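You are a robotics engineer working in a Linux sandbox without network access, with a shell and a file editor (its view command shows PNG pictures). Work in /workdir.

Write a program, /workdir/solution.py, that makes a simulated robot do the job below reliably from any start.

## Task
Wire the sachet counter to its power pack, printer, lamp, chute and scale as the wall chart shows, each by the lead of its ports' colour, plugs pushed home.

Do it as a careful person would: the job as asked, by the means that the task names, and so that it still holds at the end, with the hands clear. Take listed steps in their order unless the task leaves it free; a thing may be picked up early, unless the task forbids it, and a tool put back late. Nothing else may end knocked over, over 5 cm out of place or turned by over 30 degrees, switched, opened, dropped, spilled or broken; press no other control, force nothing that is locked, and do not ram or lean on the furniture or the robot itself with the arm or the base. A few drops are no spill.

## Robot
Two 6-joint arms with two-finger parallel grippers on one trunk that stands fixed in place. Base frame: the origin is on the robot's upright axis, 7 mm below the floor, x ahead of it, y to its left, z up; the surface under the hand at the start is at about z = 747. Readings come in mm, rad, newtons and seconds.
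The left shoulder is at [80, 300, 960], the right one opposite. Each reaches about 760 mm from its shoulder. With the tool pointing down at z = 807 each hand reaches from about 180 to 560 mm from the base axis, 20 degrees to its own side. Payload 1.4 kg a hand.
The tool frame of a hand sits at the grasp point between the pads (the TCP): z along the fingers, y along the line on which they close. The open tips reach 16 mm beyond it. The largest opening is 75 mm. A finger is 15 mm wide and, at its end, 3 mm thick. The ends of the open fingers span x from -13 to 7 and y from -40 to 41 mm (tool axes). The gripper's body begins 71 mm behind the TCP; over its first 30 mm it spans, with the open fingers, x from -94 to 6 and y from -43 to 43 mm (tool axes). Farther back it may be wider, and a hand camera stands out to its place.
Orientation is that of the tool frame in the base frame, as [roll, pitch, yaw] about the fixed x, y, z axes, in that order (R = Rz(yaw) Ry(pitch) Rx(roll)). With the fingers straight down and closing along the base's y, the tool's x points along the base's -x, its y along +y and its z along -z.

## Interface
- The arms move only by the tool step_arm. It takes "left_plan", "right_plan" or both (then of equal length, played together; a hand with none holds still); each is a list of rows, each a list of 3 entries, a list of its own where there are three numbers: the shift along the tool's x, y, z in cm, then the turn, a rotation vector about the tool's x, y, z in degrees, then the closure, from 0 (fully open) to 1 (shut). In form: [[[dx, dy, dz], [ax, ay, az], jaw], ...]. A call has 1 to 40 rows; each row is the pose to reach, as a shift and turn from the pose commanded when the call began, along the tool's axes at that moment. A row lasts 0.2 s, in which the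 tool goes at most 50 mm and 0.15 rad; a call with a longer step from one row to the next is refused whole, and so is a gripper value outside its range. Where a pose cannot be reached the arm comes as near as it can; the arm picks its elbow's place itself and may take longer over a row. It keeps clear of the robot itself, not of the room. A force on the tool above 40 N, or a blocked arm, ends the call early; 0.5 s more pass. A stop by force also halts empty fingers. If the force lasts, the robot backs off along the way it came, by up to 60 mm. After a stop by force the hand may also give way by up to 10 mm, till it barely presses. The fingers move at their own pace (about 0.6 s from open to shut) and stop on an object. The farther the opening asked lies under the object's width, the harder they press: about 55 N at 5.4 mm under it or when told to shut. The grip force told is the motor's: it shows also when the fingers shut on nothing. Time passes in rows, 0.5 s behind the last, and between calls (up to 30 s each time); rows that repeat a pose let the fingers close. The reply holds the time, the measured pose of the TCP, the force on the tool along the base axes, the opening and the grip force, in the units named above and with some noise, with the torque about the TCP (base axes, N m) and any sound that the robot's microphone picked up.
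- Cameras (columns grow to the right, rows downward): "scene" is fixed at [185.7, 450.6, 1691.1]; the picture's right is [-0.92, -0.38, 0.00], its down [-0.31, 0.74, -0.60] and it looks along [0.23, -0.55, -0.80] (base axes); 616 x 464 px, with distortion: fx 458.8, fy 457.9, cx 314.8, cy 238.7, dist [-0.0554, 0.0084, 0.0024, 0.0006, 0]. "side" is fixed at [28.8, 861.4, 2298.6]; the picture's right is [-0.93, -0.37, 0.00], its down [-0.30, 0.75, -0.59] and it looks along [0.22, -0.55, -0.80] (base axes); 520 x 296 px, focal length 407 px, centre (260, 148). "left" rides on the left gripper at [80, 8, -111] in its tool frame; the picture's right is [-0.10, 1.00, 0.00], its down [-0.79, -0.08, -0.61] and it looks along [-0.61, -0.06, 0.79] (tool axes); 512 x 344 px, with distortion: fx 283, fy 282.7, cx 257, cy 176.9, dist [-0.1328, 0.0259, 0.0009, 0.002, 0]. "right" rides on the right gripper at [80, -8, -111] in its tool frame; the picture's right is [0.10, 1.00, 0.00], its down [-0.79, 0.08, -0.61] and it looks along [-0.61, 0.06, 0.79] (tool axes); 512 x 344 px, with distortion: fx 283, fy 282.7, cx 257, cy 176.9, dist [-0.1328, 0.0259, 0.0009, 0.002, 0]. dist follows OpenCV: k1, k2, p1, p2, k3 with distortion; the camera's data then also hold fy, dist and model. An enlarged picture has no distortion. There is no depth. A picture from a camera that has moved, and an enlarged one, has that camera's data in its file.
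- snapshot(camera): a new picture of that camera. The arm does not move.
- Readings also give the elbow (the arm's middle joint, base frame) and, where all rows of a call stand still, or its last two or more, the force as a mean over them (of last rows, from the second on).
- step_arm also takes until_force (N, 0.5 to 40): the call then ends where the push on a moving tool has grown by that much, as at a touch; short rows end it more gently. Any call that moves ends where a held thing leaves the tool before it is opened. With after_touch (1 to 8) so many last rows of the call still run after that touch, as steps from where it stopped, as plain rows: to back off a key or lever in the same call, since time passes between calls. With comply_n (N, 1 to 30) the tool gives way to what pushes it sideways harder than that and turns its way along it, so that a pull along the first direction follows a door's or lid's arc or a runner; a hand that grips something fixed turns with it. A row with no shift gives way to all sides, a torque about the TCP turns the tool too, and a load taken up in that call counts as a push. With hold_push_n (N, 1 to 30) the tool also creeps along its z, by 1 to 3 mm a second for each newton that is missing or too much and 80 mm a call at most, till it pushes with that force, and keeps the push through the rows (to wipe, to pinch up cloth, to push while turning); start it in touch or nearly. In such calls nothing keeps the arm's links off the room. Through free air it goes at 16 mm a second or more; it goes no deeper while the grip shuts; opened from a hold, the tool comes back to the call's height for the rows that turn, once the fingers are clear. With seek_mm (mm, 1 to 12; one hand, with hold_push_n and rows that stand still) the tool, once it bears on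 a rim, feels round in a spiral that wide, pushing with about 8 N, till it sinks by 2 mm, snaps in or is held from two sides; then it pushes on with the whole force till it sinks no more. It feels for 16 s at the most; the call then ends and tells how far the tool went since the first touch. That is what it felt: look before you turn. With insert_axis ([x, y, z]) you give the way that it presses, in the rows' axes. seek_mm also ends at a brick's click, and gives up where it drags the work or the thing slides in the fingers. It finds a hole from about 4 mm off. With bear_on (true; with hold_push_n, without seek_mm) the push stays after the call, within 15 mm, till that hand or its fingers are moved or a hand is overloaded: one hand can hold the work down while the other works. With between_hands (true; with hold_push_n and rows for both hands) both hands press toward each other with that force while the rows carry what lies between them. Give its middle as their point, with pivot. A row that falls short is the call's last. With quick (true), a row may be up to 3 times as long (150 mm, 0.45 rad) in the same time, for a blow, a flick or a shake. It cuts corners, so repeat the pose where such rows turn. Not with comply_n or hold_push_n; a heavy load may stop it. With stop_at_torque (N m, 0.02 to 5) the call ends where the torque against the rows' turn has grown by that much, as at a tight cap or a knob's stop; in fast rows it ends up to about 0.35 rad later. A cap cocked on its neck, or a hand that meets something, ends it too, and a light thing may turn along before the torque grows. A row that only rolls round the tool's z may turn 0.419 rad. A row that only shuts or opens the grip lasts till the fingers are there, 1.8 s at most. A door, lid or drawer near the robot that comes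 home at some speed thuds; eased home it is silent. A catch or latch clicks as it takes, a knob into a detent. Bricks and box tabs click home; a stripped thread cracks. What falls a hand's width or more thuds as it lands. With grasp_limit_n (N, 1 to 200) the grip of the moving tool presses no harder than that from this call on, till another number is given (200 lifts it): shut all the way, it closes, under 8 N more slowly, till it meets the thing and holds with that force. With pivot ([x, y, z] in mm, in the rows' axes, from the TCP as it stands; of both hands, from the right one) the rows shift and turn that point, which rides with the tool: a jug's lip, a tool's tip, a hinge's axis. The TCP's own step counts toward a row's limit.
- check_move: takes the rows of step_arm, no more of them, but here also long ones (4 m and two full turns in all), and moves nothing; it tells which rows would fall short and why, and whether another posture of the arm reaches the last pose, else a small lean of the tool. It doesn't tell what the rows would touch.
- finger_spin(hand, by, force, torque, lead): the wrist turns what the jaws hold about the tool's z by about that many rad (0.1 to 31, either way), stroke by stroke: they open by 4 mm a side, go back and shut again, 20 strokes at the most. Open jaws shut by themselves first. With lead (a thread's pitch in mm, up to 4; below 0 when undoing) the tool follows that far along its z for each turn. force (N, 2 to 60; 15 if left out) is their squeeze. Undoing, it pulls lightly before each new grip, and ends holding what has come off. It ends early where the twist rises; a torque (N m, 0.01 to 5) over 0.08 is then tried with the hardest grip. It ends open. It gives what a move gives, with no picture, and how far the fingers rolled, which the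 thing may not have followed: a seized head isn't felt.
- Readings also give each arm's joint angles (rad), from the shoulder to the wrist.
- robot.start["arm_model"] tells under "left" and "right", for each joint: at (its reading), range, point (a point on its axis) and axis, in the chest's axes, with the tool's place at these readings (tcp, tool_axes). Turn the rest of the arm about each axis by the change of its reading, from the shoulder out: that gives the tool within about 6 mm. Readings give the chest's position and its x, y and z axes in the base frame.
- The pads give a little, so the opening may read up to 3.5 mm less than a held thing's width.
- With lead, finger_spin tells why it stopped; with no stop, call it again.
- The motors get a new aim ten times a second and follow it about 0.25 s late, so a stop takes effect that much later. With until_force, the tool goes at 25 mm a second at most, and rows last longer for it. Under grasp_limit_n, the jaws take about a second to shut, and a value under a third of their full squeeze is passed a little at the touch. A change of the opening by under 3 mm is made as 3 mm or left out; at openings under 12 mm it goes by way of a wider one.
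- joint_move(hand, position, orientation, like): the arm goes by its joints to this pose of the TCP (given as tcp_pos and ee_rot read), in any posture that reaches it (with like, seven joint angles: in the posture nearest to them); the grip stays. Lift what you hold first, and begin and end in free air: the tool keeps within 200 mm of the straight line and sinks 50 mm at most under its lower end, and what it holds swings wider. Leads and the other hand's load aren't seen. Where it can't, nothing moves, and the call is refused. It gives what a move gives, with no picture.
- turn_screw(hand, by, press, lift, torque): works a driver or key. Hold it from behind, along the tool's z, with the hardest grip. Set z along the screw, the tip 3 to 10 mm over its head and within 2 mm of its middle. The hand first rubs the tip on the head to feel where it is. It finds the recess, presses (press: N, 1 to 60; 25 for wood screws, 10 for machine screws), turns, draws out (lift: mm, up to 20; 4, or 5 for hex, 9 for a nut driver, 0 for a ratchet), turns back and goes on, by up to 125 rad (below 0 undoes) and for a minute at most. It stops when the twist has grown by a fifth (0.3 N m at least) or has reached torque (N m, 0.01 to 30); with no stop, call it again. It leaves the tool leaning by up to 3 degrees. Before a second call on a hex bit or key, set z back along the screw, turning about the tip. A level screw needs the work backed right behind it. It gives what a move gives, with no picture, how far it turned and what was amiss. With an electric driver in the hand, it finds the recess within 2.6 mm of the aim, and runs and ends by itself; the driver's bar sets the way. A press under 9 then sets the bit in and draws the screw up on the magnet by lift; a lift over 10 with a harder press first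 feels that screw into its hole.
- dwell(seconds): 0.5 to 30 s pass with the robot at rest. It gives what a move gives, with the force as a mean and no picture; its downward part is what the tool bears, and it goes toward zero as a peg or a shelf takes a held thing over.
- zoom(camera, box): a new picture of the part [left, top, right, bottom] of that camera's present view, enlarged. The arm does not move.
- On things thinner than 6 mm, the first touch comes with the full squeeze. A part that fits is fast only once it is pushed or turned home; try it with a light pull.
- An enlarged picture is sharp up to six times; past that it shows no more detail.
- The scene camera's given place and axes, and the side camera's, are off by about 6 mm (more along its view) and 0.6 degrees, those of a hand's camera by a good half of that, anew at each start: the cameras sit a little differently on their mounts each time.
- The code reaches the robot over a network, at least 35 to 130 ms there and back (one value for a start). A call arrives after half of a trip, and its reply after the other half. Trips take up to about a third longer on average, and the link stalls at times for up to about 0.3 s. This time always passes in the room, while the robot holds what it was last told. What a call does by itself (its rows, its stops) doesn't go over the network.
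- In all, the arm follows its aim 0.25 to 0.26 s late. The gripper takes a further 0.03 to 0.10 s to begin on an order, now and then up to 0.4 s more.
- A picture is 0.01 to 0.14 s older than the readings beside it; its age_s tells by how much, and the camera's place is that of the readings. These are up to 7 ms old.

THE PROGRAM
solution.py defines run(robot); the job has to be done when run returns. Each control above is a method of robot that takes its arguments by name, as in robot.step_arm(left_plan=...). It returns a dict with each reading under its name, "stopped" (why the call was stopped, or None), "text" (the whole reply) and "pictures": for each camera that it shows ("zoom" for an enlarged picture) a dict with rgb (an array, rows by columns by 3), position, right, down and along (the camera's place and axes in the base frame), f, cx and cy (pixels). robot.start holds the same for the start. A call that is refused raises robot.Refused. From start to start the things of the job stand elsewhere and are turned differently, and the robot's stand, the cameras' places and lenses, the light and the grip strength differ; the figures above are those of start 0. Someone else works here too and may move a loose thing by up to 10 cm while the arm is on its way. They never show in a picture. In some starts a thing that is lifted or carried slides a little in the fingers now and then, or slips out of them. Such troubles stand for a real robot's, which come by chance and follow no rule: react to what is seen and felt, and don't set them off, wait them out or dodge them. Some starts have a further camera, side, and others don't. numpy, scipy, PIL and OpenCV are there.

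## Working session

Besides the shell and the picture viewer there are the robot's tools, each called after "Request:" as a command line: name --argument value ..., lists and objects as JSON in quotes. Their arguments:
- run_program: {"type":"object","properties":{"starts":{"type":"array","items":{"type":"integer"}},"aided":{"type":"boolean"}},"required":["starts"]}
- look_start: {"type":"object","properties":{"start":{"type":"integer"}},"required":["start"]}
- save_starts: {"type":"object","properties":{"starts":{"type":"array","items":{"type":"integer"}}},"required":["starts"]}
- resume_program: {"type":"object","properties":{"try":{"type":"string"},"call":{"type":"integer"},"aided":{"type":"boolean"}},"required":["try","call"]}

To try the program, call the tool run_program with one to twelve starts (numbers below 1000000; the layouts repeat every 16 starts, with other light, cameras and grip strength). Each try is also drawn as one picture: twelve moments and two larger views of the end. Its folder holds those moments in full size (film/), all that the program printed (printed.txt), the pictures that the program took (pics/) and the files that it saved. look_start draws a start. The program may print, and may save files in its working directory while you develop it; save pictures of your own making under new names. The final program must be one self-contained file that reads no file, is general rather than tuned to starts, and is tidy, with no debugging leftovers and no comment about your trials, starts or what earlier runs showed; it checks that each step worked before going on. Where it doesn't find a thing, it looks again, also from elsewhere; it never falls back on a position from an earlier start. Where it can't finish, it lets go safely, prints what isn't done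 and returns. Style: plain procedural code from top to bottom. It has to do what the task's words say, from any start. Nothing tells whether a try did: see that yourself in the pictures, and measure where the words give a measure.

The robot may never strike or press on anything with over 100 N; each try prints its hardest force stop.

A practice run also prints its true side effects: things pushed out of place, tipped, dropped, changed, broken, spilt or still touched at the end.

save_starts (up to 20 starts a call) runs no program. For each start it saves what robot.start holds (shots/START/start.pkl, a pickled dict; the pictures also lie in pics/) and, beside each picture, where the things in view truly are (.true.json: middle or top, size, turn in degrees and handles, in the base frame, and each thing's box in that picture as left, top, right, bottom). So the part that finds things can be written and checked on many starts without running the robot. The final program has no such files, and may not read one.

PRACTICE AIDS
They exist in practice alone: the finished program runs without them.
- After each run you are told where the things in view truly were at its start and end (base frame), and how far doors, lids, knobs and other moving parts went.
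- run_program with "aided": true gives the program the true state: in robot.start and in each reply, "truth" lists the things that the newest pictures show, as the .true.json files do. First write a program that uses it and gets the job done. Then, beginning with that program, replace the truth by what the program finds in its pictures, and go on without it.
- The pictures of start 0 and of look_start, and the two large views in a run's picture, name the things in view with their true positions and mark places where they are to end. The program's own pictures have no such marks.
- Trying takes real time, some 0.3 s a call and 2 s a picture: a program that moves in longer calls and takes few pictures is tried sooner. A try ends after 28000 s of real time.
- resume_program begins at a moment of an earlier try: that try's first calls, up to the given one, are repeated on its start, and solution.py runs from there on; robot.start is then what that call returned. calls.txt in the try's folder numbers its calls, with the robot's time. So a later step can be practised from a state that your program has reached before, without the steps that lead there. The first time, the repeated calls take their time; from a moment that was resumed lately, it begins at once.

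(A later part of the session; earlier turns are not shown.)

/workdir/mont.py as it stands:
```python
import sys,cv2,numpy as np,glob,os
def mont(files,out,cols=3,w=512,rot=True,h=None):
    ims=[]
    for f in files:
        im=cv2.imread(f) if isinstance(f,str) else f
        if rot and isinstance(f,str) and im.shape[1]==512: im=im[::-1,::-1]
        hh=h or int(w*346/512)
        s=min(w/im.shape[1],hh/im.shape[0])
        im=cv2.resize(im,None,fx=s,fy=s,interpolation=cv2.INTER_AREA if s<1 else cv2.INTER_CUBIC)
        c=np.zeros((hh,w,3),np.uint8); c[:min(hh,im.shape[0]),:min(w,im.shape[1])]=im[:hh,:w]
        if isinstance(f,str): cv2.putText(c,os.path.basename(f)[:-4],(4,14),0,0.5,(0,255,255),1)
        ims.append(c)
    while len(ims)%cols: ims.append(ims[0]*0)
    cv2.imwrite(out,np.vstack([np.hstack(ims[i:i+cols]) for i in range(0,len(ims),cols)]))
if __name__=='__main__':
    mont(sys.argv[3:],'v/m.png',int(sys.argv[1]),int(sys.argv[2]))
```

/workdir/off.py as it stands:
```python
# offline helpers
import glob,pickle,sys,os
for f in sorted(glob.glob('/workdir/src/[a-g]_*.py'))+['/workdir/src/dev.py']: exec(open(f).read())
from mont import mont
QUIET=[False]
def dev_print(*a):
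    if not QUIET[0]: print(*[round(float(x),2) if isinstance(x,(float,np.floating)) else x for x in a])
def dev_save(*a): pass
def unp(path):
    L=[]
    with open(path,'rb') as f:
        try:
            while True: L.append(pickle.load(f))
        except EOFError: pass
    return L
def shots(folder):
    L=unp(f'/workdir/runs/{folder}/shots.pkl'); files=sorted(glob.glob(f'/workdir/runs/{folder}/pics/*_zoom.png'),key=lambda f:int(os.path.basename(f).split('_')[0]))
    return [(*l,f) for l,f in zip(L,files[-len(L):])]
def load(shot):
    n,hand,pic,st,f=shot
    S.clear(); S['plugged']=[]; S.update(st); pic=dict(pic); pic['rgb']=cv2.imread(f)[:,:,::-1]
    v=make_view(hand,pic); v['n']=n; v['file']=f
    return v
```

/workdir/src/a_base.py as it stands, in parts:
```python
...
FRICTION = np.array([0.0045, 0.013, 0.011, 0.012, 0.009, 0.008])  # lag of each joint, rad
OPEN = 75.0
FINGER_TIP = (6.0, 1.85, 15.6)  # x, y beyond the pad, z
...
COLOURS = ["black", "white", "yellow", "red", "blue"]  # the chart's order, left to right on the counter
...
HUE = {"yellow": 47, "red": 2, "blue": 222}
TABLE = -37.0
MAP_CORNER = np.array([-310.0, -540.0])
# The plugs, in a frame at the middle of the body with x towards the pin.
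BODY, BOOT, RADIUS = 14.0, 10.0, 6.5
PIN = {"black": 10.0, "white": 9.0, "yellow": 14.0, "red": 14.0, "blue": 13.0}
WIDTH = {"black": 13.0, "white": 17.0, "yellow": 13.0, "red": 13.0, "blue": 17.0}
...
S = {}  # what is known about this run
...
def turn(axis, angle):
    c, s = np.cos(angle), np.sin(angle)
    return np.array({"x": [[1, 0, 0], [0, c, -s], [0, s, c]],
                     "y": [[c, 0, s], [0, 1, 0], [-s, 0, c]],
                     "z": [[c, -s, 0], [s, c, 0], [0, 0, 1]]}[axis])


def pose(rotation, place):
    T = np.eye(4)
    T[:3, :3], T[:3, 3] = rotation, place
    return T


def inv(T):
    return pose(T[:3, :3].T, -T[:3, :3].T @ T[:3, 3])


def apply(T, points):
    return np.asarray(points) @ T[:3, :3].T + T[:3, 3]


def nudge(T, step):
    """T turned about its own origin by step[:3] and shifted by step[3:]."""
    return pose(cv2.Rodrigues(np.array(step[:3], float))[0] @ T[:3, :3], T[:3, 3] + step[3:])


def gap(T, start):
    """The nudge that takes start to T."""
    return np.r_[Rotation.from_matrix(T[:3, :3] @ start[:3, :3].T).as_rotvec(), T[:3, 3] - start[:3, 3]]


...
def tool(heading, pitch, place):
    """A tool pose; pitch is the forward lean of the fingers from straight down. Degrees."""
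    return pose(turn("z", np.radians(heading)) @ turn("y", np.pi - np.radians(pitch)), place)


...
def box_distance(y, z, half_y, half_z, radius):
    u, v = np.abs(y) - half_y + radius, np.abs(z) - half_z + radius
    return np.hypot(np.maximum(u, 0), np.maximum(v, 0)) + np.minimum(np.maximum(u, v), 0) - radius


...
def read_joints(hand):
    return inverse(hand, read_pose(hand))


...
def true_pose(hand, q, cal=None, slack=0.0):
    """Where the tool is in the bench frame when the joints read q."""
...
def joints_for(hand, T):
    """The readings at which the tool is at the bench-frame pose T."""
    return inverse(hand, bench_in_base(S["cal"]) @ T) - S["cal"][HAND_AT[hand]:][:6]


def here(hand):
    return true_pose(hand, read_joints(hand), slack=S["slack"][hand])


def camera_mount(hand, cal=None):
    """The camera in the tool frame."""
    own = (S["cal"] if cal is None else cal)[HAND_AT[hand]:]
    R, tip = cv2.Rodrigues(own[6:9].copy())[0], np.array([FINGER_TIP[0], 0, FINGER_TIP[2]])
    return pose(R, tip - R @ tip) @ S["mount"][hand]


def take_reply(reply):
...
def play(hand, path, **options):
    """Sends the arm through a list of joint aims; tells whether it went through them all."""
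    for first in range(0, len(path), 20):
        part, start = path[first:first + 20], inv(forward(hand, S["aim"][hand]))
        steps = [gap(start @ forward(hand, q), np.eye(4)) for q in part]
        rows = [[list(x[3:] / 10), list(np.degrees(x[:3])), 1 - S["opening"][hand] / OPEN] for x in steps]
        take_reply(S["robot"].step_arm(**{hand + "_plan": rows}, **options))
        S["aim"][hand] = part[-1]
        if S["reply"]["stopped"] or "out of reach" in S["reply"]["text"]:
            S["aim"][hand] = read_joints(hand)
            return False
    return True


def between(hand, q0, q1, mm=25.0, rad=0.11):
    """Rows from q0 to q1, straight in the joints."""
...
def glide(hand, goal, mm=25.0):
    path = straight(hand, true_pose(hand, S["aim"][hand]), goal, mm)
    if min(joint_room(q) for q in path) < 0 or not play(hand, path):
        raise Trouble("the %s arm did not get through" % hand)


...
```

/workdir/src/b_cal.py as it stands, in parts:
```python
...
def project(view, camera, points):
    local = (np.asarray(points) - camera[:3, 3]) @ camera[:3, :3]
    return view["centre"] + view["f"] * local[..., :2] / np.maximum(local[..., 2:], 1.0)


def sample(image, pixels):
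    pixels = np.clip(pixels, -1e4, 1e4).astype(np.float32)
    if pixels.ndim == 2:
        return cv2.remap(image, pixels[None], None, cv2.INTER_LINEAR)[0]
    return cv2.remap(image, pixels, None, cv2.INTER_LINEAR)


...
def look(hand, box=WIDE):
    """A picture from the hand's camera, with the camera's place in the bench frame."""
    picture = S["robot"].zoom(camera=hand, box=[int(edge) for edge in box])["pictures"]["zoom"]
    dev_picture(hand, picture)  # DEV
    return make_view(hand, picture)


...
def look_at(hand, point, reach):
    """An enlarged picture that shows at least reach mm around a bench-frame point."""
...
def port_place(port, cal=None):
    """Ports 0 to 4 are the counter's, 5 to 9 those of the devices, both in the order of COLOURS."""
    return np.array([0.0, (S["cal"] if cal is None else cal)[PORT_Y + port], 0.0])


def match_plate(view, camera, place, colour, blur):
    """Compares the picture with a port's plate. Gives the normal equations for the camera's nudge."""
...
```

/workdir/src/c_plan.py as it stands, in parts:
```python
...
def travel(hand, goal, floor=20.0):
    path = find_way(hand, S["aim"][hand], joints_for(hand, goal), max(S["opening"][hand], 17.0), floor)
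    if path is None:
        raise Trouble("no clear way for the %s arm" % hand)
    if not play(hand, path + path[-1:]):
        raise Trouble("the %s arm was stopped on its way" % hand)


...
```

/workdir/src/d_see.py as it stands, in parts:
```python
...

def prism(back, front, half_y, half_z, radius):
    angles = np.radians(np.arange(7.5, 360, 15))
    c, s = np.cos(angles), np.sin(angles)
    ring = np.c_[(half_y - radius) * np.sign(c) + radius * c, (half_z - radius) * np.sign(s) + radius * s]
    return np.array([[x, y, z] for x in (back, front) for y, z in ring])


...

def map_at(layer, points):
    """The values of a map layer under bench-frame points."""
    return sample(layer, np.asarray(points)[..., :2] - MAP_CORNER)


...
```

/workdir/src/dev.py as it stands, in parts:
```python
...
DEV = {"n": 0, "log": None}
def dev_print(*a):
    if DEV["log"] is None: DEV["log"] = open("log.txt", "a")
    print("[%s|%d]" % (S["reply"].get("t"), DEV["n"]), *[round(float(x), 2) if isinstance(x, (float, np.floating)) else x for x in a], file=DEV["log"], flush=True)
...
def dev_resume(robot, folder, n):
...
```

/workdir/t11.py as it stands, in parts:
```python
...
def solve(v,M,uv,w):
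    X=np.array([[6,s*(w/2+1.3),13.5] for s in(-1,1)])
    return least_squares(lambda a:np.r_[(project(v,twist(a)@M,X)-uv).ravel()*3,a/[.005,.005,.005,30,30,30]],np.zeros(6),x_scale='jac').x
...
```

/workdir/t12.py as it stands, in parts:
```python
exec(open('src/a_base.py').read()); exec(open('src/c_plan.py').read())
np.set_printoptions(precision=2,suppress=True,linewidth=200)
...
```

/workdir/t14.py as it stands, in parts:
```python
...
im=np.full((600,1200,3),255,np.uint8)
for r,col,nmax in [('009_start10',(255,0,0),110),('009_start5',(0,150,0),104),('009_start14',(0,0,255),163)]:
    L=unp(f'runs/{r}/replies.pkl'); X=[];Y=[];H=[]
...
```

View /workdir/v/m.png

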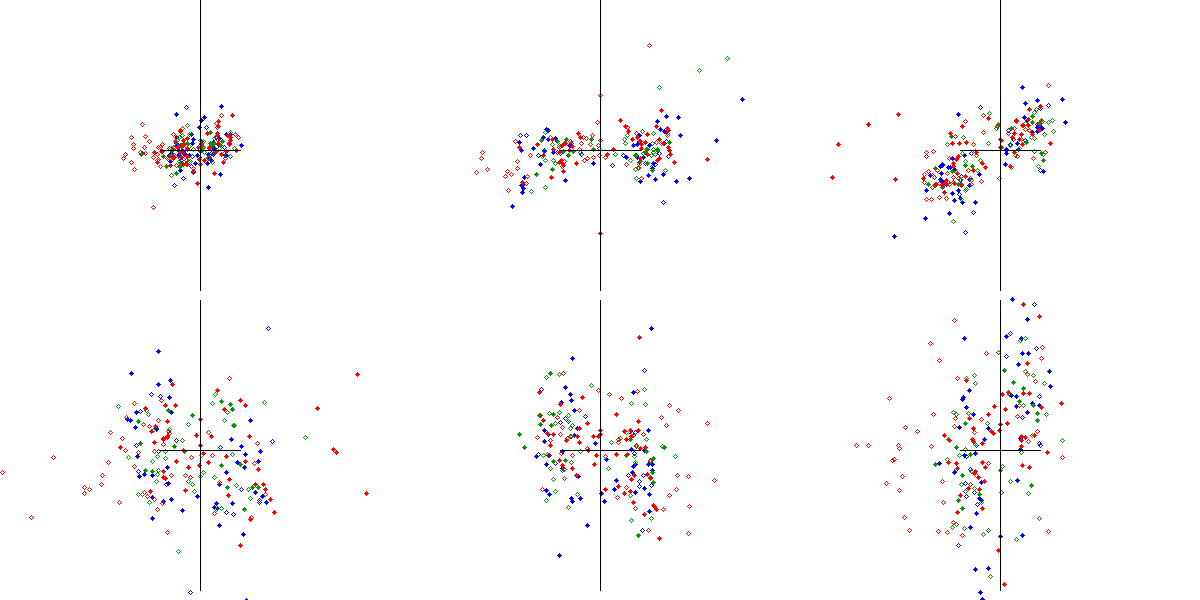

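```bash
cd /workdir; python3 - <<'E'
exec(open('off.py').read())
print([(s[0],s[1][0]) for s in shots('009_start10') if 55<s[0]<80])
s=open('src/a_base.py').read()
s=s.replace('''        take_reply(S["robot"].step_arm(**{hand + "_plan": rows}, **options))
        S["aim"][hand] = part[-1]
''','''        reply = S["robot"].step_arm(**{hand + "_plan": rows}, **options)
        S["aim"][hand] = part[-1]
        take_reply(reply)
''').replace("TABLE = -37.0","TABLE = -40.0")
s=s.replace('''OPEN = 75.0''','''STIFFNESS = np.array([80.0, 80.0, 80.0, 10.0, 10.0, 10.0]) * 1000  # of each joint, N mm / rad
OPEN = 75.0''')
s=s.replace('''def here(hand):''','''def slopes(hand, q, point):
    """How the tool turns, and how a point of it moves, with each joint."""
    offset = pose(np.eye(3), point)
    T = true_pose(hand, q) @ offset
    return np.array([gap(true_pose(hand, q + 1e-5 * step) @ offset, T) / 1e-5 for step in np.eye(6)]).T


def here(hand):''')
open('src/a_base.py','w').write(s)
E
cat > src/e6.py <<'E'
def state(hand, what):
    r = S["reply"]; T = here(hand); R = turn("z", -S["cal"][0]); q = read_joints(hand)
    W = np.r_[R @ r[hand + "_torque"] * 1000, R @ r[hand + "_wrist_force"]]
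    dev_print(what, "at", T[:3, 3], "pitch", np.degrees(np.arccos(-T[2, 2])), "lag", ((S["aim"][hand] - q) * 1000).round(), "F", W[3:].round(1), "tau", (-slopes(hand, q, [0, 0, 0]).T @ W / 1000))
def seen_camera(hand):
    view = look(hand); camera = view["camera"]
    for blur in (3, 2, 1, 0, 0):
        ms = [m for m in (match_plate(view, camera, port_place(p), COLOURS[p % 5], blur) for p in range(10)) if m and m["seen"] > 0.5 and m["quality"] > 0.4]
        camera = nudge(camera, np.linalg.solve(sum(m["H"] for m in ms) + np.diag([1e3, 1e3, 1e3, .01, .01, .01]), sum(m["b"] for m in ms)))
    dev_print("   seen-read", gap(camera @ inv(camera_mount(hand)), here(hand)) * [57, 57, 57, 1, 1, 1], len(ms))
def run(robot):
    dev_resume(robot, "009_start10", 68)
    hand = "right"; S["opening"][hand] = 0.0
    for pitch in (55, 45, 40, 35):
        travel(hand, tool(0, pitch, [-75, 0, 14]))
        for x in range(-50 if pitch < 50 else -26, 0, 4):
            play(hand, between(hand, S["aim"][hand], joints_for(hand, tool(0, pitch, [x, 0, 14])), 8))
            if here(hand)[0, 3] < x - 14: break
        state(hand, "touch %d %d" % (pitch, x))
        if pitch == 55:
            q = read_joints(hand); seen_camera(hand)
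            for F in (3, 6, 10, 15, 20, 10, 0):
                aim = q + slopes(hand, q, [-4, 0, 16]).T @ [0, 0, 0, F, 0, 0] / STIFFNESS
                ok = play(hand, between(hand, S["aim"][hand], aim, 8) + [aim] * 4); state(hand, "push %d" % F); seen_camera(hand)
                if not ok: break
        glide(hand, tool(0, pitch, [-70, 0, 14]), 10)
    for pitch in (50, 46, 42):
        travel(hand, tool(0, pitch, [-60, -420, 10]))
        for z in range(-5, -60, -4):
            play(hand, between(hand, S["aim"][hand], joints_for(hand, tool(0, pitch, [-60, -420, z])), 8))
            if z < -20: state(hand, "table %d %d" % (pitch, z))
            if here(hand)[2, 3] > z + 20: break
        look_at(hand, here(hand)[:3, 3], 35)
    travel(hand, tool(0, 40, [-90, -420, 50]))
E
cat src/a_base.py src/b_cal.py src/c_plan.py src/d_see.py src/dev.py src/e6.py > solution.py
```

```text
[(57, 'r'), (59, 'r'), (62, 'l'), (63, 'l'), (65, 'l'), (66, 'l'), (69, 'r'), (70, 'r'), (72, 'r'), (73, 'r'), (78, 'l'), (79, 'l')]
```

Request:
resume_program --try "009_start10" --call 68

```text
start 10: the program ran to its end; ended at 202 s after 107 calls; force stops 4, the hardest at 53 N; side effects: none; picture: runs/010_start10/film.png
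truly, at the start (base frame, mm): black lead middle [276.0, 40.0, 736.0]; black plug middle [308.0, 248.0, 737.0], turned -15.0 degrees; black plug middle [330.0, -157.0, 738.0], turned -142.0 degrees; white lead middle [460.0, 3.0, 734.0]; white plug middle [481.0, 214.0, 737.0], turned 18.0 degrees; white plug middle [459.0, -211.0, 737.0], turned -171.0 degrees; yellow lead middle [269.0, 5.0, 733.0]; yellow plug middle [268.0, 220.0, 737.0], turned -12.0 degrees; yellow plug middle [267.0, -210.0, 737.0], turned 170.0 degrees; red lead middle [440.0, 142.0, 733.0]; red plug middle [413.0, 355.0, 737.0], turned 16.0 degrees; red plug middle [408.0, -70.0, 737.0], turned 161.0 degrees; blue lead middle [358.0, -20.0, 733.0]; blue plug middle [368.0, 197.0, 737.0], turned -3.0 degrees; blue plug middle [348.0, -237.0, 737.0], turned 177.0 degrees
truly, at the end (base frame, mm): black lead middle [276.0, 40.0, 736.0]; black plug middle [308.0, 248.0, 737.0], turned -15.0 degrees; black plug middle [330.0, -157.0, 738.0], turned -142.0 degrees; white lead middle [460.0, 3.0, 734.0]; white plug middle [481.0, 214.0, 737.0], turned 18.0 degrees; white plug middle [459.0, -211.0, 737.0], turned -171.0 degrees; yellow lead middle [269.0, 5.0, 733.0]; yellow plug middle [268.0, 220.0, 737.0], turned -12.0 degrees; yellow plug middle [267.0, -210.0, 737.0], turned 170.0 degrees; red lead middle [440.0, 142.0, 733.0]; red plug middle [413.0, 355.0, 737.0], turned 16.0 degrees; red plug middle [408.0, -70.0, 737.0], turned 161.0 degrees; blue lead middle [358.0, -20.0, 733.0]; blue plug middle [368.0, 197.0, 737.0], turned -3.0 degrees; blue plug middle [348.0, -237.0, 737.0], turned 177.0 degrees; large check weight middle [525.0, 467.0, 763.0], turned -3.0 degrees
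```

```bash
cd /workdir; cat $(ls -d runs/* | tail -1)/log.txt | cut -c1-200
```

```text
[104.0|76] touch 55 -2 at [-16.42   0.36  19.42] pitch 54.47 lag [-23.  29. -21. -42. -18.   1.] F [-9.  -5.5  4.3] tau [-1.34  0.72 -1.62 -1.32 -0.37  0.18]
[104.0|77]    seen-read [-0.1  -0.24  0.39 -0.5   1.26  0.52] 5
[106.2|78] push 3 at [-16.14   0.22  20.61] pitch 54.59 lag [-16.  -3.  -6. -37.  23.   1.] F [-2.7  0.3  1. ] tau [-1.21  0.29 -0.13 -0.17  0.17  0.01]
[106.2|79]    seen-read [-0.08 -0.05  0.48 -0.77  1.39 -0.65] 5
[108.4|80] push 6 at [-15.44  -0.37  20.5 ] pitch 54.76 lag [-30.  -7. -15. -68.  45.  -1.] F [-7.3 -0.   0.7] tau [-2.94 -0.36 -1.12 -0.73  0.49 -0.01]
[108.4|81]    seen-read [-0.07  0.11  0.68 -1.42  1.96 -0.54] 5
[110.6|82] push 10 at [-14.16  -1.39  21.09] pitch 54.99 lag [ -48.  -11.  -26. -110.   75.   -1.] F [-10.1   0.7   1.6] tau [-4.33 -0.08 -1.21 -0.87  0.79 -0.04]
[110.6|83]    seen-read [-0.09  0.51  0.91 -2.49  2.96 -1.08] 5
[113.0|84] push 15 at [-12.88  -2.72  21.37] pitch 55.1 lag [ -71.  -19.  -35. -171.  113.   -4.] F [-14.8   0.6  -0.7] tau [-6.22 -1.85 -2.87 -1.67  1.36 -0.03]
[113.0|85]    seen-read [-0.01  1.3   0.66 -1.47  3.92 -1.25] 4
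[115.4|86] push 20 at [-11.41  -3.94  21.76] pitch 55.16 lag [ -94.  -25.  -47. -228.  154.   -4.] F [-17.7   0.2  -1.2] tau [-7.22 -2.5  -3.7  -2.13  1.56 -0.03]
[115.4|87]    seen-read [ 0.12  1.82  0.47 -0.76  4.35 -1.53] 3
[118.6|88] push 10 at [-12.85  -3.07  20.89] pitch 54.87 lag [ -48.  -11.  -25. -113.   76.   -3.] F [-10.6  -1.7   0.4] tau [-3.62 -1.1  -2.27 -1.39  0.65  0.04]
[118.6|89]    seen-read [-0.07  1.27  0.37 -0.92  4.11 -0.8 ] 4
[121.8|90] push 0 at [-15.49  -0.51  20.21] pitch 54.7 lag [-3.  2. -3.  5. -3.  2.] F [-1.   0.3  0.3] tau [-0.56  0.13  0.02 -0.01  0.1  -0.02]
[121.8|91]    seen-read [-0.12 -0.02  0.54 -1.42  2.11 -0.31] 5
[135.9|106] touch 45 -2 at [-15.63   2.17  20.49] pitch 44.38 lag [-19.  35. -34. -20.  -2.  -3.] F [-6.3 -3.8  2.1] tau [-0.98  0.04 -1.34 -1.2  -0.02  0.11]
[149.2|120] touch 40 -6 at [-20.51  -0.21  21.61] pitch 39.2 lag [-19.  33. -26. -41. -10. -10.] F [-10.5  -8.3   3.3] tau [-0.92  0.2  -2.17 -2.02 -0.3   0.19]
[161.7|133] touch 35 -10 at [-28.44  -0.79  23.  ] pitch 33.6 lag [-22.  40. -32. -52.  -5. -12.] F [-11.7  -9.5   3.7] tau [-1.01  0.18 -2.35 -2.49 -0.18  0.23]
[173.8|141] table 50 -21 at [ -60.79 -420.3   -20.18] pitch 49.78 lag [  2.   8.  -1. -10.  -5.  -6.] F [-0.4  0.7  2.9] tau [-0.21  0.83  0.31  0.29  0.09 -0.05]
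[174.6|142] table 50 -25 at [ -61.67 -420.22  -24.08] pitch 49.79 lag [ 2.  9. -5. -8. -3. -5.] F [-0.1  1.2  1.6] tau [-0.4   0.46  0.2   0.16  0.18 -0.07]
[175.4|143] table 50 -29 at [ -61.1  -420.47  -24.91] pitch 50.07 lag [  1.  22.  -8. -12.  -6.  -7.] F [-3.6  0.2  6.5] tau [-0.01  1.42 -0.34  0.31  0.04 -0.04]
[176.2|144] table 50 -33 at [ -61.09 -420.39  -25.4 ] pitch 50.37 lag [  5.  38. -15. -17.   2.  -5.] F [-9.8  0.2 13.4] tau [ 0.1   2.35 -1.81  0.16 -0.   -0.01]
[177.0|145] table 50 -37 at [ -61.27 -420.66  -26.04] pitch 50.87 lag [  1.  49. -24. -10.  -3.  -7.] F [-17.7  -0.4  22.9] tau [ 0.33  3.86 -3.45  0.22 -0.01  0.  ]
[177.8|146] table 50 -41 at [ -61.45 -420.64  -26.25] pitch 51.39 lag [  2.  63. -34.  -4.  -2.  -6.] F [-19.    1.   25.3] tau [-0.09  4.33 -3.66  0.37  0.13 -0.03]
[178.7|147]    >> ['stopped in row 1 (right hand): the force on the tool passed its limit at 46 N (the readings are from after the stop); the commanded pose is now the measured one']
[178.7|147] table 50 -45 at [ -60.65 -420.47  -24.68] pitch 52.19 lag [0. 0. 0. 0. 0. 0.] F [-0.   0.5  0.8] tau [-0.2   0.28  0.14  0.13  0.08  0.01]
[184.1|154] table 46 -21 at [ -63.65 -420.14  -22.58] pitch 45.09 lag [ -1.   4.  -2. -18.  -1.  -6.] F [-0.4  0.1  0.8] tau [-0.03  0.15 -0.05 -0.    0.03 -0.01]
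[184.9|155] table 46 -25 at [ -63.97 -420.13  -24.38] pitch 45.09 lag [ -0.  15.  -5. -27.  -0.  -5.] F [-6.2 -0.1  9.1] tau [ 0.12  1.68 -0.97 -0.05  0.01 -0.02]
[185.7|156] table 46 -29 at [ -64.06 -419.86  -24.77] pitch 45.21 lag [  1.  33.  -8. -38.   3.  -4.] F [-10.3  -0.8  15.8] tau [ 0.42  3.08 -1.41  0.08 -0.11  0.01]
[186.5|157] table 46 -33 at [ -64.2  -419.95  -25.28] pitch 45.27 lag [ -1.  50. -12. -51.   1.  -5.] F [-15.4  -1.5  22. ] tau [ 0.74  3.96 -2.55 -0.18 -0.24  0.06]
[187.3|158] table 46 -37 at [ -64.45 -420.02  -25.7 ] pitch 45.96 lag [  1.  63. -24. -40.   2.  -5.] F [-19.9  -1.   28.8] tau [ 0.61  5.28 -3.2  -0.02 -0.12 -0.02]
[188.2|159]    >> ['stopped in row 1 (right hand): the force on the tool passed its limit at 46 N (the readings are from after the stop); the commanded pose is now the measured one']
[188.2|159] table 46 -41 at [ -64.63 -419.94  -24.19] pitch 46.07 lag [0. 0. 0. 0. 0. 0.] F [-0.4  0.9  0.2] tau [-0.31 -0.06 -0.19 -0.09  0.12 -0.02]
[189.5|160]    >> ['stopped in row 3 (right hand): the force on the tool passed its limit at 53 N (the readings are from after the stop); the commanded pose is now the measured one']
[189.5|160] table 46 -45 at [ -64.99 -420.    -24.3 ] pitch 46.58 lag [0. 0. 0. 0. 0. 0.] F [-0.3  0.1  1. ] tau [ 0.    0.24  0.03  0.05 -0.02 -0.01]
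[195.1|167] table 42 -21 at [ -63.59 -420.24  -22.66] pitch 41.2 lag [  0.   2.  -3. -13.   2.  -4.] F [-0.5  0.2  1.4] tau [-0.02  0.33  0.03  0.03  0.02 -0.06]
[195.9|168] table 42 -25 at [ -63.22 -420.22  -24.07] pitch 41.2 lag [  0.  13.  -2. -25.   2.  -4.] F [-4.5 -0.1  6.3] tau [ 0.11  1.18 -0.68 -0.15 -0.   -0.01]
[196.7|169] table 42 -29 at [ -63.23 -420.12  -24.48] pitch 41.2 lag [ -0.  30.  -3. -41.   2.  -4.] F [-9.6  0.6 12.2] tau [-0.09  2.04 -1.79 -0.52  0.09 -0.03]
[197.5|170] table 42 -33 at [ -63.2  -420.14  -24.68] pitch 41.32 lag [  1.  47.  -6. -54.   3.  -3.] F [-12.9   1.1  17.9] tau [-0.19  3.2  -2.13 -0.55  0.16 -0.09]
[198.3|171] table 42 -37 at [ -63.24 -420.12  -25.09] pitch 41.6 lag [ -0.  63. -12. -58.   2.  -4.] F [-16.6  -0.   24.8] tau [ 0.13  4.66 -2.44 -0.51  0.06  0.04]
[199.1|172] table 42 -41 at [ -63.44 -420.11  -25.59] pitch 41.6 lag [  0.  80. -15. -72.   2.  -4.] F [-22.2  -0.   32.5] tau [ 0.19  6.05 -3.36 -0.7   0.04  0.06]
[200.0|173]    >> ['stopped in row 1 (right hand): the force on the tool passed its limit at 46 N (the readings are from after the stop); the commanded pose is now the measured one']
[200.0|173] table 42 -45 at [ -63.7  -419.78  -24.06] pitch 41.5 lag [0. 0. 0. 0. 0. 0.] F [0.5 0.1 0.6] tau [-0.04  0.26  0.29  0.12 -0.02  0.02]
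```

```bash
cd /workdir; cat > src/e7.py <<'E'
def run(robot):
    dev_resume(robot, "009_start10", 68)
    hand = "right"; S["opening"][hand] = 0.0
    rng = np.random.default_rng(1)
    for y in (0, -370):
        travel(hand, tool(0, 42, [-60, y, 14]))
        for name, amps in [("fast", [1.8, -1.6, 1.4, -1.25, 1.1, -0.95, 0.8, -0.6, 0]), ("slow", np.repeat([1.5, -1.3, 1.1, -0.9, 0.7, 0], 2)), ("big", [3, -2.6, 2.2, -1.9, 1.6, -1.35, 1.1, -0.9, 0.7, 0])]:
            E = []; M = []
            for k in range(7):
                goal = tool(0, 42, np.array([-60, y, 14]) + rng.normal(0, 2.5, 3)); w = joints_for(hand, goal)
                play(hand, [w + a * FRICTION for a in amps])
                E.append((read_joints(hand) - w) * 1000); M.append(apply(true_pose(hand, read_joints(hand)), [-25, 0, 33]) - apply(goal, [-25, 0, 33]))
            dev_print(y, name, "bias", np.mean(E, 0), "sd", np.std(E, 0), "tip", np.mean(M, 0), np.std(M, 0))
        w = joints_for(hand, tool(0, 42, [-60, y, 14]))
        for a in list(np.arange(0, 3.1, 0.5)) + list(np.arange(2, -2.1, -0.5)):
            play(hand, [w + a * FRICTION]); dev_print(a, ((read_joints(hand) - w) * 1000).round(1), ((S["aim"][hand] - read_joints(hand)) * 1000).round(1))
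E
cat src/a_base.py src/b_cal.py src/c_plan.py src/d_see.py src/dev.py src/e7.py > solution.py
```

```text
(no output)
```

Request:
resume_program --try "009_start10" --call 68

```text
start 10: the program crashed; ended at 135 s after 16 calls; force stops 0; side effects: none; picture: runs/011_start10/film.png
truly, at the start (base frame, mm): black lead middle [276.0, 40.0, 736.0]; black plug middle [308.0, 248.0, 737.0], turned -15.0 degrees; black plug middle [330.0, -157.0, 738.0], turned -142.0 degrees; white lead middle [460.0, 3.0, 734.0]; white plug middle [481.0, 214.0, 737.0], turned 18.0 degrees; white plug middle [459.0, -211.0, 737.0], turned -171.0 degrees; yellow lead middle [269.0, 5.0, 733.0]; yellow plug middle [268.0, 220.0, 737.0], turned -12.0 degrees; yellow plug middle [267.0, -210.0, 737.0], turned 170.0 degrees; red lead middle [440.0, 142.0, 733.0]; red plug middle [413.0, 355.0, 737.0], turned 16.0 degrees; red plug middle [408.0, -70.0, 737.0], turned 161.0 degrees; blue lead middle [358.0, -20.0, 733.0]; blue plug middle [368.0, 197.0, 737.0], turned -3.0 degrees; blue plug middle [348.0, -237.0, 737.0], turned 177.0 degrees
truly, at the end (base frame, mm): black lead middle [276.0, 40.0, 736.0]; black plug middle [308.0, 248.0, 737.0], turned -15.0 degrees; black plug middle [330.0, -157.0, 738.0], turned -142.0 degrees; white lead middle [460.0, 3.0, 734.0]; white plug middle [481.0, 214.0, 737.0], turned 18.0 degrees; yellow lead middle [269.0, 5.0, 733.0]; yellow plug middle [268.0, 220.0, 737.0], turned -12.0 degrees; yellow plug middle [267.0, -210.0, 737.0], turned 170.0 degrees; red lead middle [440.0, 142.0, 733.0]; red plug middle [413.0, 355.0, 737.0], turned 16.0 degrees; red plug middle [408.0, -70.0, 737.0], turned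 161.0 degrees; blue lead middle [358.0, -20.0, 733.0]; blue plug middle [368.0, 197.0, 737.0], turned -3.0 degrees; blue plug middle [348.0, -237.0, 737.0], turned 177.0 degrees; large check weight middle [525.0, 467.0, 763.0], turned -3.0 degrees; large check weight middle [528.0, 521.0, 763.0], turned -3.0 degrees
Traceback (most recent call last):
  File "solution.py", line 881, in run
    play(hand, [w + a * FRICTION for a in amps])
    ~~~~^^^^^^^^^^^^^^^^^^^^^^^^^^^^^^^^^^^^^^^^
  File "solution.py", line 201, in play
    reply = S["robot"].step_arm(**{hand + "_plan": rows}, **options)
Refused: row 2 steps farther than a row can; nothing moved
```

```bash
cd /workdir; cat $(ls -d runs/* | tail -1)/log.txt | cut -c1-200
```

```text
[113.7|76] 0 fast bias [0.37 4.92 0.08 0.74 1.21 0.57] sd [1.24 3.44 7.54 8.34 1.19 2.85] tip [-0.66 -0.94 -2.67] [0.66 1.35 1.83]
[134.7|83] 0 slow bias [-0.18  1.19  5.34 -0.78 -0.59  0.73] sd [1.24 6.42 5.22 5.86 2.07 2.11] tip [-1.07 -1.51 -2.35] [0.68 1.13 3.24]
```

```bash
cd /workdir; cat > src/e7.py <<'E'
def run(robot):
    dev_resume(robot, "009_start10", 68)
    hand = "right"; S["opening"][hand] = 0.0
    for y in (0,):
        travel(hand, tool(0, 42, [-70, y, 24]))
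        w = joints_for(hand, tool(0, 42, [-70, y, 24])); sg = np.array([1, 1, -1, 1, 1, 1])
        for a in list(np.arange(0, 2.3, 0.25)) + [2.25, 2.25, 1.25] + list(np.arange(0.75, -1.3, -0.25)):
            play(hand, [w + a * FRICTION * sg]); dev_print(a, ((read_joints(hand) - w) * 1000 * sg).round(1), ((S["aim"][hand] - read_joints(hand)) * 1000 * sg).round(1))
E
cat src/a_base.py src/b_cal.py src/c_plan.py src/d_see.py src/dev.py src/e7.py > solution.py
```

```text
(no output)
```

Request:
resume_program --try "009_start10" --call 68

```text
start 10: the program ran to its end; ended at 114 s after 23 calls; force stops 0; side effects: none; picture: runs/012_start10/film.png
truly, at the start (base frame, mm): black lead middle [276.0, 40.0, 736.0]; black plug middle [308.0, 248.0, 737.0], turned -15.0 degrees; black plug middle [330.0, -157.0, 738.0], turned -142.0 degrees; white lead middle [460.0, 3.0, 734.0]; white plug middle [481.0, 214.0, 737.0], turned 18.0 degrees; white plug middle [459.0, -211.0, 737.0], turned -171.0 degrees; yellow lead middle [269.0, 5.0, 733.0]; yellow plug middle [268.0, 220.0, 737.0], turned -12.0 degrees; yellow plug middle [267.0, -210.0, 737.0], turned 170.0 degrees; red lead middle [440.0, 142.0, 733.0]; red plug middle [413.0, 355.0, 737.0], turned 16.0 degrees; red plug middle [408.0, -70.0, 737.0], turned 161.0 degrees; blue lead middle [358.0, -20.0, 733.0]; blue plug middle [368.0, 197.0, 737.0], turned -3.0 degrees; blue plug middle [348.0, -237.0, 737.0], turned 177.0 degrees
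truly, at the end (base frame, mm): black lead middle [276.0, 40.0, 736.0]; black plug middle [308.0, 248.0, 737.0], turned -15.0 degrees; black plug middle [330.0, -157.0, 738.0], turned -142.0 degrees; white lead middle [460.0, 3.0, 734.0]; white plug middle [481.0, 214.0, 737.0], turned 18.0 degrees; yellow lead middle [269.0, 5.0, 733.0]; yellow plug middle [268.0, 220.0, 737.0], turned -12.0 degrees; yellow plug middle [267.0, -210.0, 737.0], turned 170.0 degrees; red lead middle [440.0, 142.0, 733.0]; red plug middle [413.0, 355.0, 737.0], turned 16.0 degrees; red plug middle [408.0, -70.0, 737.0], turned 161.0 degrees; blue lead middle [358.0, -20.0, 733.0]; blue plug middle [368.0, 197.0, 737.0], turned -3.0 degrees; blue plug middle [348.0, -237.0, 737.0], turned 177.0 degrees; large check weight middle [525.0, 467.0, 763.0], turned -3.0 degrees; large check weight middle [528.0, 521.0, 763.0], turned -3.0 degrees
```

```bash
cd /workdir; cat $(ls -d runs/* | tail -1)/log.txt | cut -c1-200
```

```text
[97.5|70] 0.0 [ -1.1 -22.1 -13.4   7.6  -7.2   7.1] [ 1.1 22.1 13.4 -7.6  7.2 -7.1]
[98.3|71] 0.25 [ -1.  -18.7 -12.6   7.9  -7.8   8.2] [ 2.1 21.9 15.4 -4.9 10.1 -6.2]
[99.1|72] 0.5 [ 0.  -9.5 -2.   7.9 -3.5  7.3] [ 2.2 16.   7.5 -1.9  8.  -3.3]
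[99.9|73] 0.75 [ 2.1 -6.8  2.1 12.  -1.6  9.6] [ 1.2 16.6  6.1 -3.   8.4 -3.6]
[100.7|74] 1.0 [ 1.1 -6.8  0.8 11.3 -3.9  7.9] [ 3.4 19.8 10.2  0.7 12.9  0.1]
[101.5|75] 1.25 [ 2.  -1.5 -0.1  9.6 -0.9  6.2] [ 3.6 17.8 13.8  5.4 12.2  3.8]
[102.2|76] 1.5 [ 2.7 -0.6  1.5 12.   0.3  9.1] [ 4.1 20.1 15.   6.  13.2  2.9]
[103.0|77] 1.75 [ 5.4 10.7 12.1 17.9  8.8 13.5] [ 2.4 12.1  7.2  3.1  7.   0.5]
[103.8|78] 2.0 [ 5.3 10.3 12.7 18.8  8.7 13.4] [ 3.7 15.7  9.3  5.2  9.3  2.6]
[104.6|79] 2.25 [ 5.4 10.3 12.3 18.5  8.8 13.5] [ 4.7 18.9 12.5  8.5 11.5  4.5]
[105.4|80] 2.25 [ 5.4 10.3 12.3 18.5  8.8 13.5] [ 4.7 18.9 12.5  8.5 11.5  4.5]
[106.2|81] 2.25 [ 5.4 10.3 12.3 18.5  8.8 13.5] [ 4.7 18.9 12.5  8.5 11.5  4.5]
[107.0|82] 1.25 [ 4.8 10.1 13.  19.1  8.5 12.9] [ 0.8  6.2  0.7 -4.1  2.8 -2.9]
[107.8|83] 0.75 [ 3.8 10.4 12.4 17.4  8.  11.7] [-0.4 -0.7 -4.1 -8.4 -1.3 -5.7]
[108.6|84] 0.5 [ 0.6  8.2  9.7 13.2  8.1  7.2] [ 1.7 -1.7 -4.2 -7.2 -3.6 -3.2]
[109.4|85] 0.25 [ 3.2 10.  10.9 14.3  9.2  7.9] [ -2.1  -6.8  -8.2 -11.3  -7.   -5.9]
[110.2|86] 0.0 [ 1.   6.7  7.9 11.   4.1  6.4] [ -1.   -6.7  -7.9 -11.   -4.1  -6.4]
[111.0|87] -0.25 [ 1.   8.4  1.6 -0.2  4.6  5.9] [ -2.1 -11.7  -4.4  -2.8  -6.9  -7.9]
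[111.8|88] -0.5 [1.  9.7 3.8 2.7 5.9 7. ] [ -3.2 -16.2  -9.3  -8.7 -10.4 -11. ]
[112.6|89] -0.75 [ 0.  10.5  6.   4.2  6.   4.3] [ -3.4 -20.3 -14.2 -13.2 -12.8 -10.3]
[113.4|90] -1.0 [-0.4  7.8 -2.2 -5.2  0.6  0.9] [ -4.1 -20.8  -8.8  -6.8  -9.6  -8.9]
[114.2|91] -1.25 [-0.7  6.1 -3.8 -6.   0.1  1.7] [ -4.9 -22.4  -9.9  -9.  -11.3 -11.7]
```

```bash
cd /workdir; export OMP_NUM_THREADS=1 OPENBLAS_NUM_THREADS=1
python3 - <<'E'
s=open('src/d_see.py').read()
a=s.index('def prism'); b=s.index('def map_at')
s=s[:a]+'''def ring(x, half_y, half_z, radius):
    angles = np.radians(np.arange(5, 360, 10))
    c, s = np.cos(angles), np.sin(angles)
    return np.c_[0 * c + x, (half_y - radius) * np.sign(c) + radius * c, (half_z - radius) * np.sign(s) + radius * s]


def plug_solids(colour):
    """The body, the boot and the pin of a plug, each as its rear ring followed by its front ring."""
    half, (thin, thick) = WIDTH[colour] / 2, BOOT_RADII
    section = (half, RADIUS, RADIUS if half == RADIUS else CORNER)
    return [np.r_[ring(-BODY, *section), ring(BODY, *section)],
            np.r_[ring(-BODY - BOOT, thin, thin, thin), ring(-BODY, thick, thick, thick)],
            np.r_[ring(BODY, *PIN_SECTION[colour]), ring(BODY + PIN[colour] - 1, *PIN_SECTION[colour])]]


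'''+s[b:]
s+='''def plug_edges(colour, eye):
    """The edges of a plug that show from eye (in the plug's frame), as short pieces."""
    pieces = []
    for part, solid in enumerate(plug_solids(colour)):
        rear, front = np.split(solid, 2)
        facing = np.sum(np.cross(np.roll(rear, -1, 0) - rear, front - rear) * (eye - rear), axis=1) > 0
        lines = [np.stack([rear, np.roll(rear, -1, 0)], 1)[facing | (eye[0] < rear[0, 0])],
                 np.stack([front, np.roll(front, -1, 0)], 1)[facing | (eye[0] > front[0, 0])],
                 np.stack([rear, front], 1)[facing != np.roll(facing, 1)]]
        for a, b in np.concatenate(lines):
            points = np.linspace(a, b, 2 + int(np.linalg.norm(b - a) / 1.5))
            pieces += [(part, *pair) for pair in zip(points, points[1:])]
    parts, starts, ends = map(np.array, zip(*pieces))
    rays = starts[:, None] + np.arange(1, 45)[:, None] * eye / np.linalg.norm(eye)
    inside = box_distance(rays[..., 1], rays[..., 2], WIDTH[colour] / 2, RADIUS, RADIUS) < 0
    shown = (parts == 0) | ~(inside & (np.abs(rays[..., 0]) < BODY)).any(1)
    return np.stack([starts, ends])[:, shown]


def edge_field(image):
    """The strength and the doubled direction of the edges in a picture, whatever their contrast."""
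    dy, dx = np.gradient(cv2.GaussianBlur(np.log(image + 15), (0, 0), 1.6), axis=(0, 1))
    energy = (dx * dx + dy * dy).sum(2)
    scale = cv2.GaussianBlur(energy, (0, 0), 4) + 4 * np.median(energy) + 1e-5
    return np.dstack([(dx * dx - dy * dy).sum(2), 2 * (dx * dy).sum(2)]) / scale[..., None]


def fit_plug(views, colour, guess, spread):
    """Fits the plug's edges to the views, and tells how well they match.

    spread is how far off the guess may be: roll, pitch and yaw in degrees, then x, y and z,
    all along the plug's own axes.
    """
    spread = np.r_[np.radians(spread[:3]), spread[3:]]
    fields, random = [edge_field(view["image"]) for view in views], np.random.default_rng(0)
    trials, plug = 1.3 * random.normal(size=(3000, 6)), guess
    for blur in (0.9, 0.7, 0.5, 0.4, 0.3, 0.2, 0.2, 0.12, 0.12):
        turns = Rotation.from_rotvec(trials[:, :3] * spread[:3]).as_matrix()
        match = 0
        for view, field in zip(views, fields):
            eye = apply(inv(plug), view["camera"][:3, 3])
            edges = plug_edges(colour, eye)[:, None] @ turns.transpose(0, 2, 1) + (trials[:, 3:] * spread[3:])[:, None]
            starts, ends = project(view, inv(guess) @ view["camera"], edges)
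            sigma = blur * view["f"] / np.linalg.norm(eye)
            found = sample(cv2.GaussianBlur(field, (0, 0), sigma), (starts + ends) / 2) * np.hypot(1, sigma / 1.5)
            u, v = np.moveaxis(ends - starts, -1, 0)
            length = np.hypot(u, v) + 1e-6
            match = match + (((v * v - u * u) * found[..., 0] - 2 * u * v * found[..., 1]) / length).sum(1) / length.sum(1)
        order = np.argsort((trials ** 2).sum(1) / 2 - 30 * match)
        best = trials[order[:40]]
        plug = guess @ nudge(np.eye(4), best[0] * spread)
        trials = np.r_[best, np.repeat(best, 25, 0) + random.normal(size=(1000, 40)) @ (best - best.mean(0)) / 10]
    dev_fit(views, colour, guess, plug, match[order[0]] / len(views))  # DEV
    return plug, match[order[0]] / len(views)


'''
open('src/d_see.py','w').write(s)
s=open('src/a_base.py').read()
s=s.replace('''BODY, BOOT, RADIUS = 14.0, 10.0, 6.5
''','''BODY, BOOT, RADIUS, CORNER, BOOT_RADII = 14.0, 10.0, 6.5, 2.0, (2.8, 4.1)
PIN_SECTION = {"black": (2.75, 2.75, 2.75), "white": (6.1, 2.25, 0.3), "yellow": (1.75, 1.75, 1.75),
               "red": (1.75, 1.75, 1.75), "blue": (5.9, 4.1, 0.3)}
''')
open('src/a_base.py','w').write(s)
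open('src/dev.py','a').write('''def dev_overlay(view, colour, plugs):
    im = view["image"]; im = np.clip(255 * (im / np.percentile(im, 99)) ** 0.7, 0, 255).astype(np.uint8).copy()
    for plug, rgb in zip(plugs, [(0, 255, 0), (255, 0, 255)]):
        for p in project(view, view["camera"], apply(plug, plug_edges(colour, apply(inv(plug), view["camera"][:3, 3])).mean(0))):
            cv2.circle(im, tuple(int(round(x * 16)) for x in p), 16, rgb, -1, cv2.LINE_AA, 4)
    return im[::-1, ::-1].copy()
def dev_fit(views, colour, guess, plug, match):
    dev_print("  fit", colour, gap(inv(guess) @ plug, np.eye(4)) * [57.3, 57.3, 57.3, 1, 1, 1], match)
    dev_save("fit", np.hstack([dev_overlay(v, colour, [plug]) for v in views]))
''')
E
cat > t15.py <<'E'
exec(open('off.py').read())
import time
ims=[]
def dev_save(name,rgb):
    for k in range(rgb.shape[1]//512): ims.append(rgb[:,512*k:512*k+512,::-1].copy())
for r,n0 in [('009_start10',78),('009_start5',132),('009_start14',74)]:
    L=[s for s in shots(r) if s[0]>=n0]
    while 'plug' not in L[0][3] or (r=='009_start5' and L[0][3]['plug'][0]!='black'): L=L[1:]
    V=[load(s) for s in L[:2]]
    colour,plug=S['plug']; t=time.time()
    plug,m=fit_plug(V,colour,plug,[.1,2,4,4,2,4]); print(plug[:3,3],time.time()-t)
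    v=load(L[3]); hand=v['hand']; T=here(hand)
    h=inv(T)@plug; p,m=fit_plug([v],colour,plug,[.1,2,2,1.5,1.5,1.5]); held=inv(T)@p; print('held',gap(inv(held),tool(0,50,[0,0,0]))*[57,57,57,1,1,1])
    v=load(L[6]); p,m=fit_plug([v],colour,here(hand)@held,[.1,6,1,1.5,.5,2])
mont(ims,'v/m.png',4,400)
E
python3 t15.py
```

```text
  fit yellow [ -0.01  -1.03  -2.08 -11.88   2.29   5.61] 1.09
[-225.68 -306.37  -24.89] 0.5320515632629395
  fit yellow [ 0.   -0.05  1.22 -0.05 -3.18 -1.15] 1.57
held [-0.61  0.21 -0.13  2.55 -0.5   8.19]
  fit yellow [ 0.    0.34 -0.18 -0.38 -0.31 -0.07] 1.53
  fit black [ 0.01  0.81 -3.24 -6.56 -1.3   4.7 ] 1.36
[-229.85 -186.67  -25.8 ] 0.44141650199890137
  fit black [ 0.04  2.54 -4.33  1.36  6.06 -0.23] 1.24
held [ 1.64 -4.04  7.24 -5.85  0.8   7.7 ]
  fit black [ 0.01  0.25 -0.03  0.53  0.07  0.18] 1.12
  fit black [ 0.02 -0.06  1.23  5.84  2.32 -2.55] 1.88
[-170.73  281.24  -33.05] 0.422900915145874
  fit black [ 0.    0.01 -0.01  0.   -0.   -0.  ] 0.0
held [  0.67  -0.03  -1.23 -18.4    2.3   61.66]
  fit black [ 0.    0.02 -0.01  0.   -0.   -0.  ] 0.0
```

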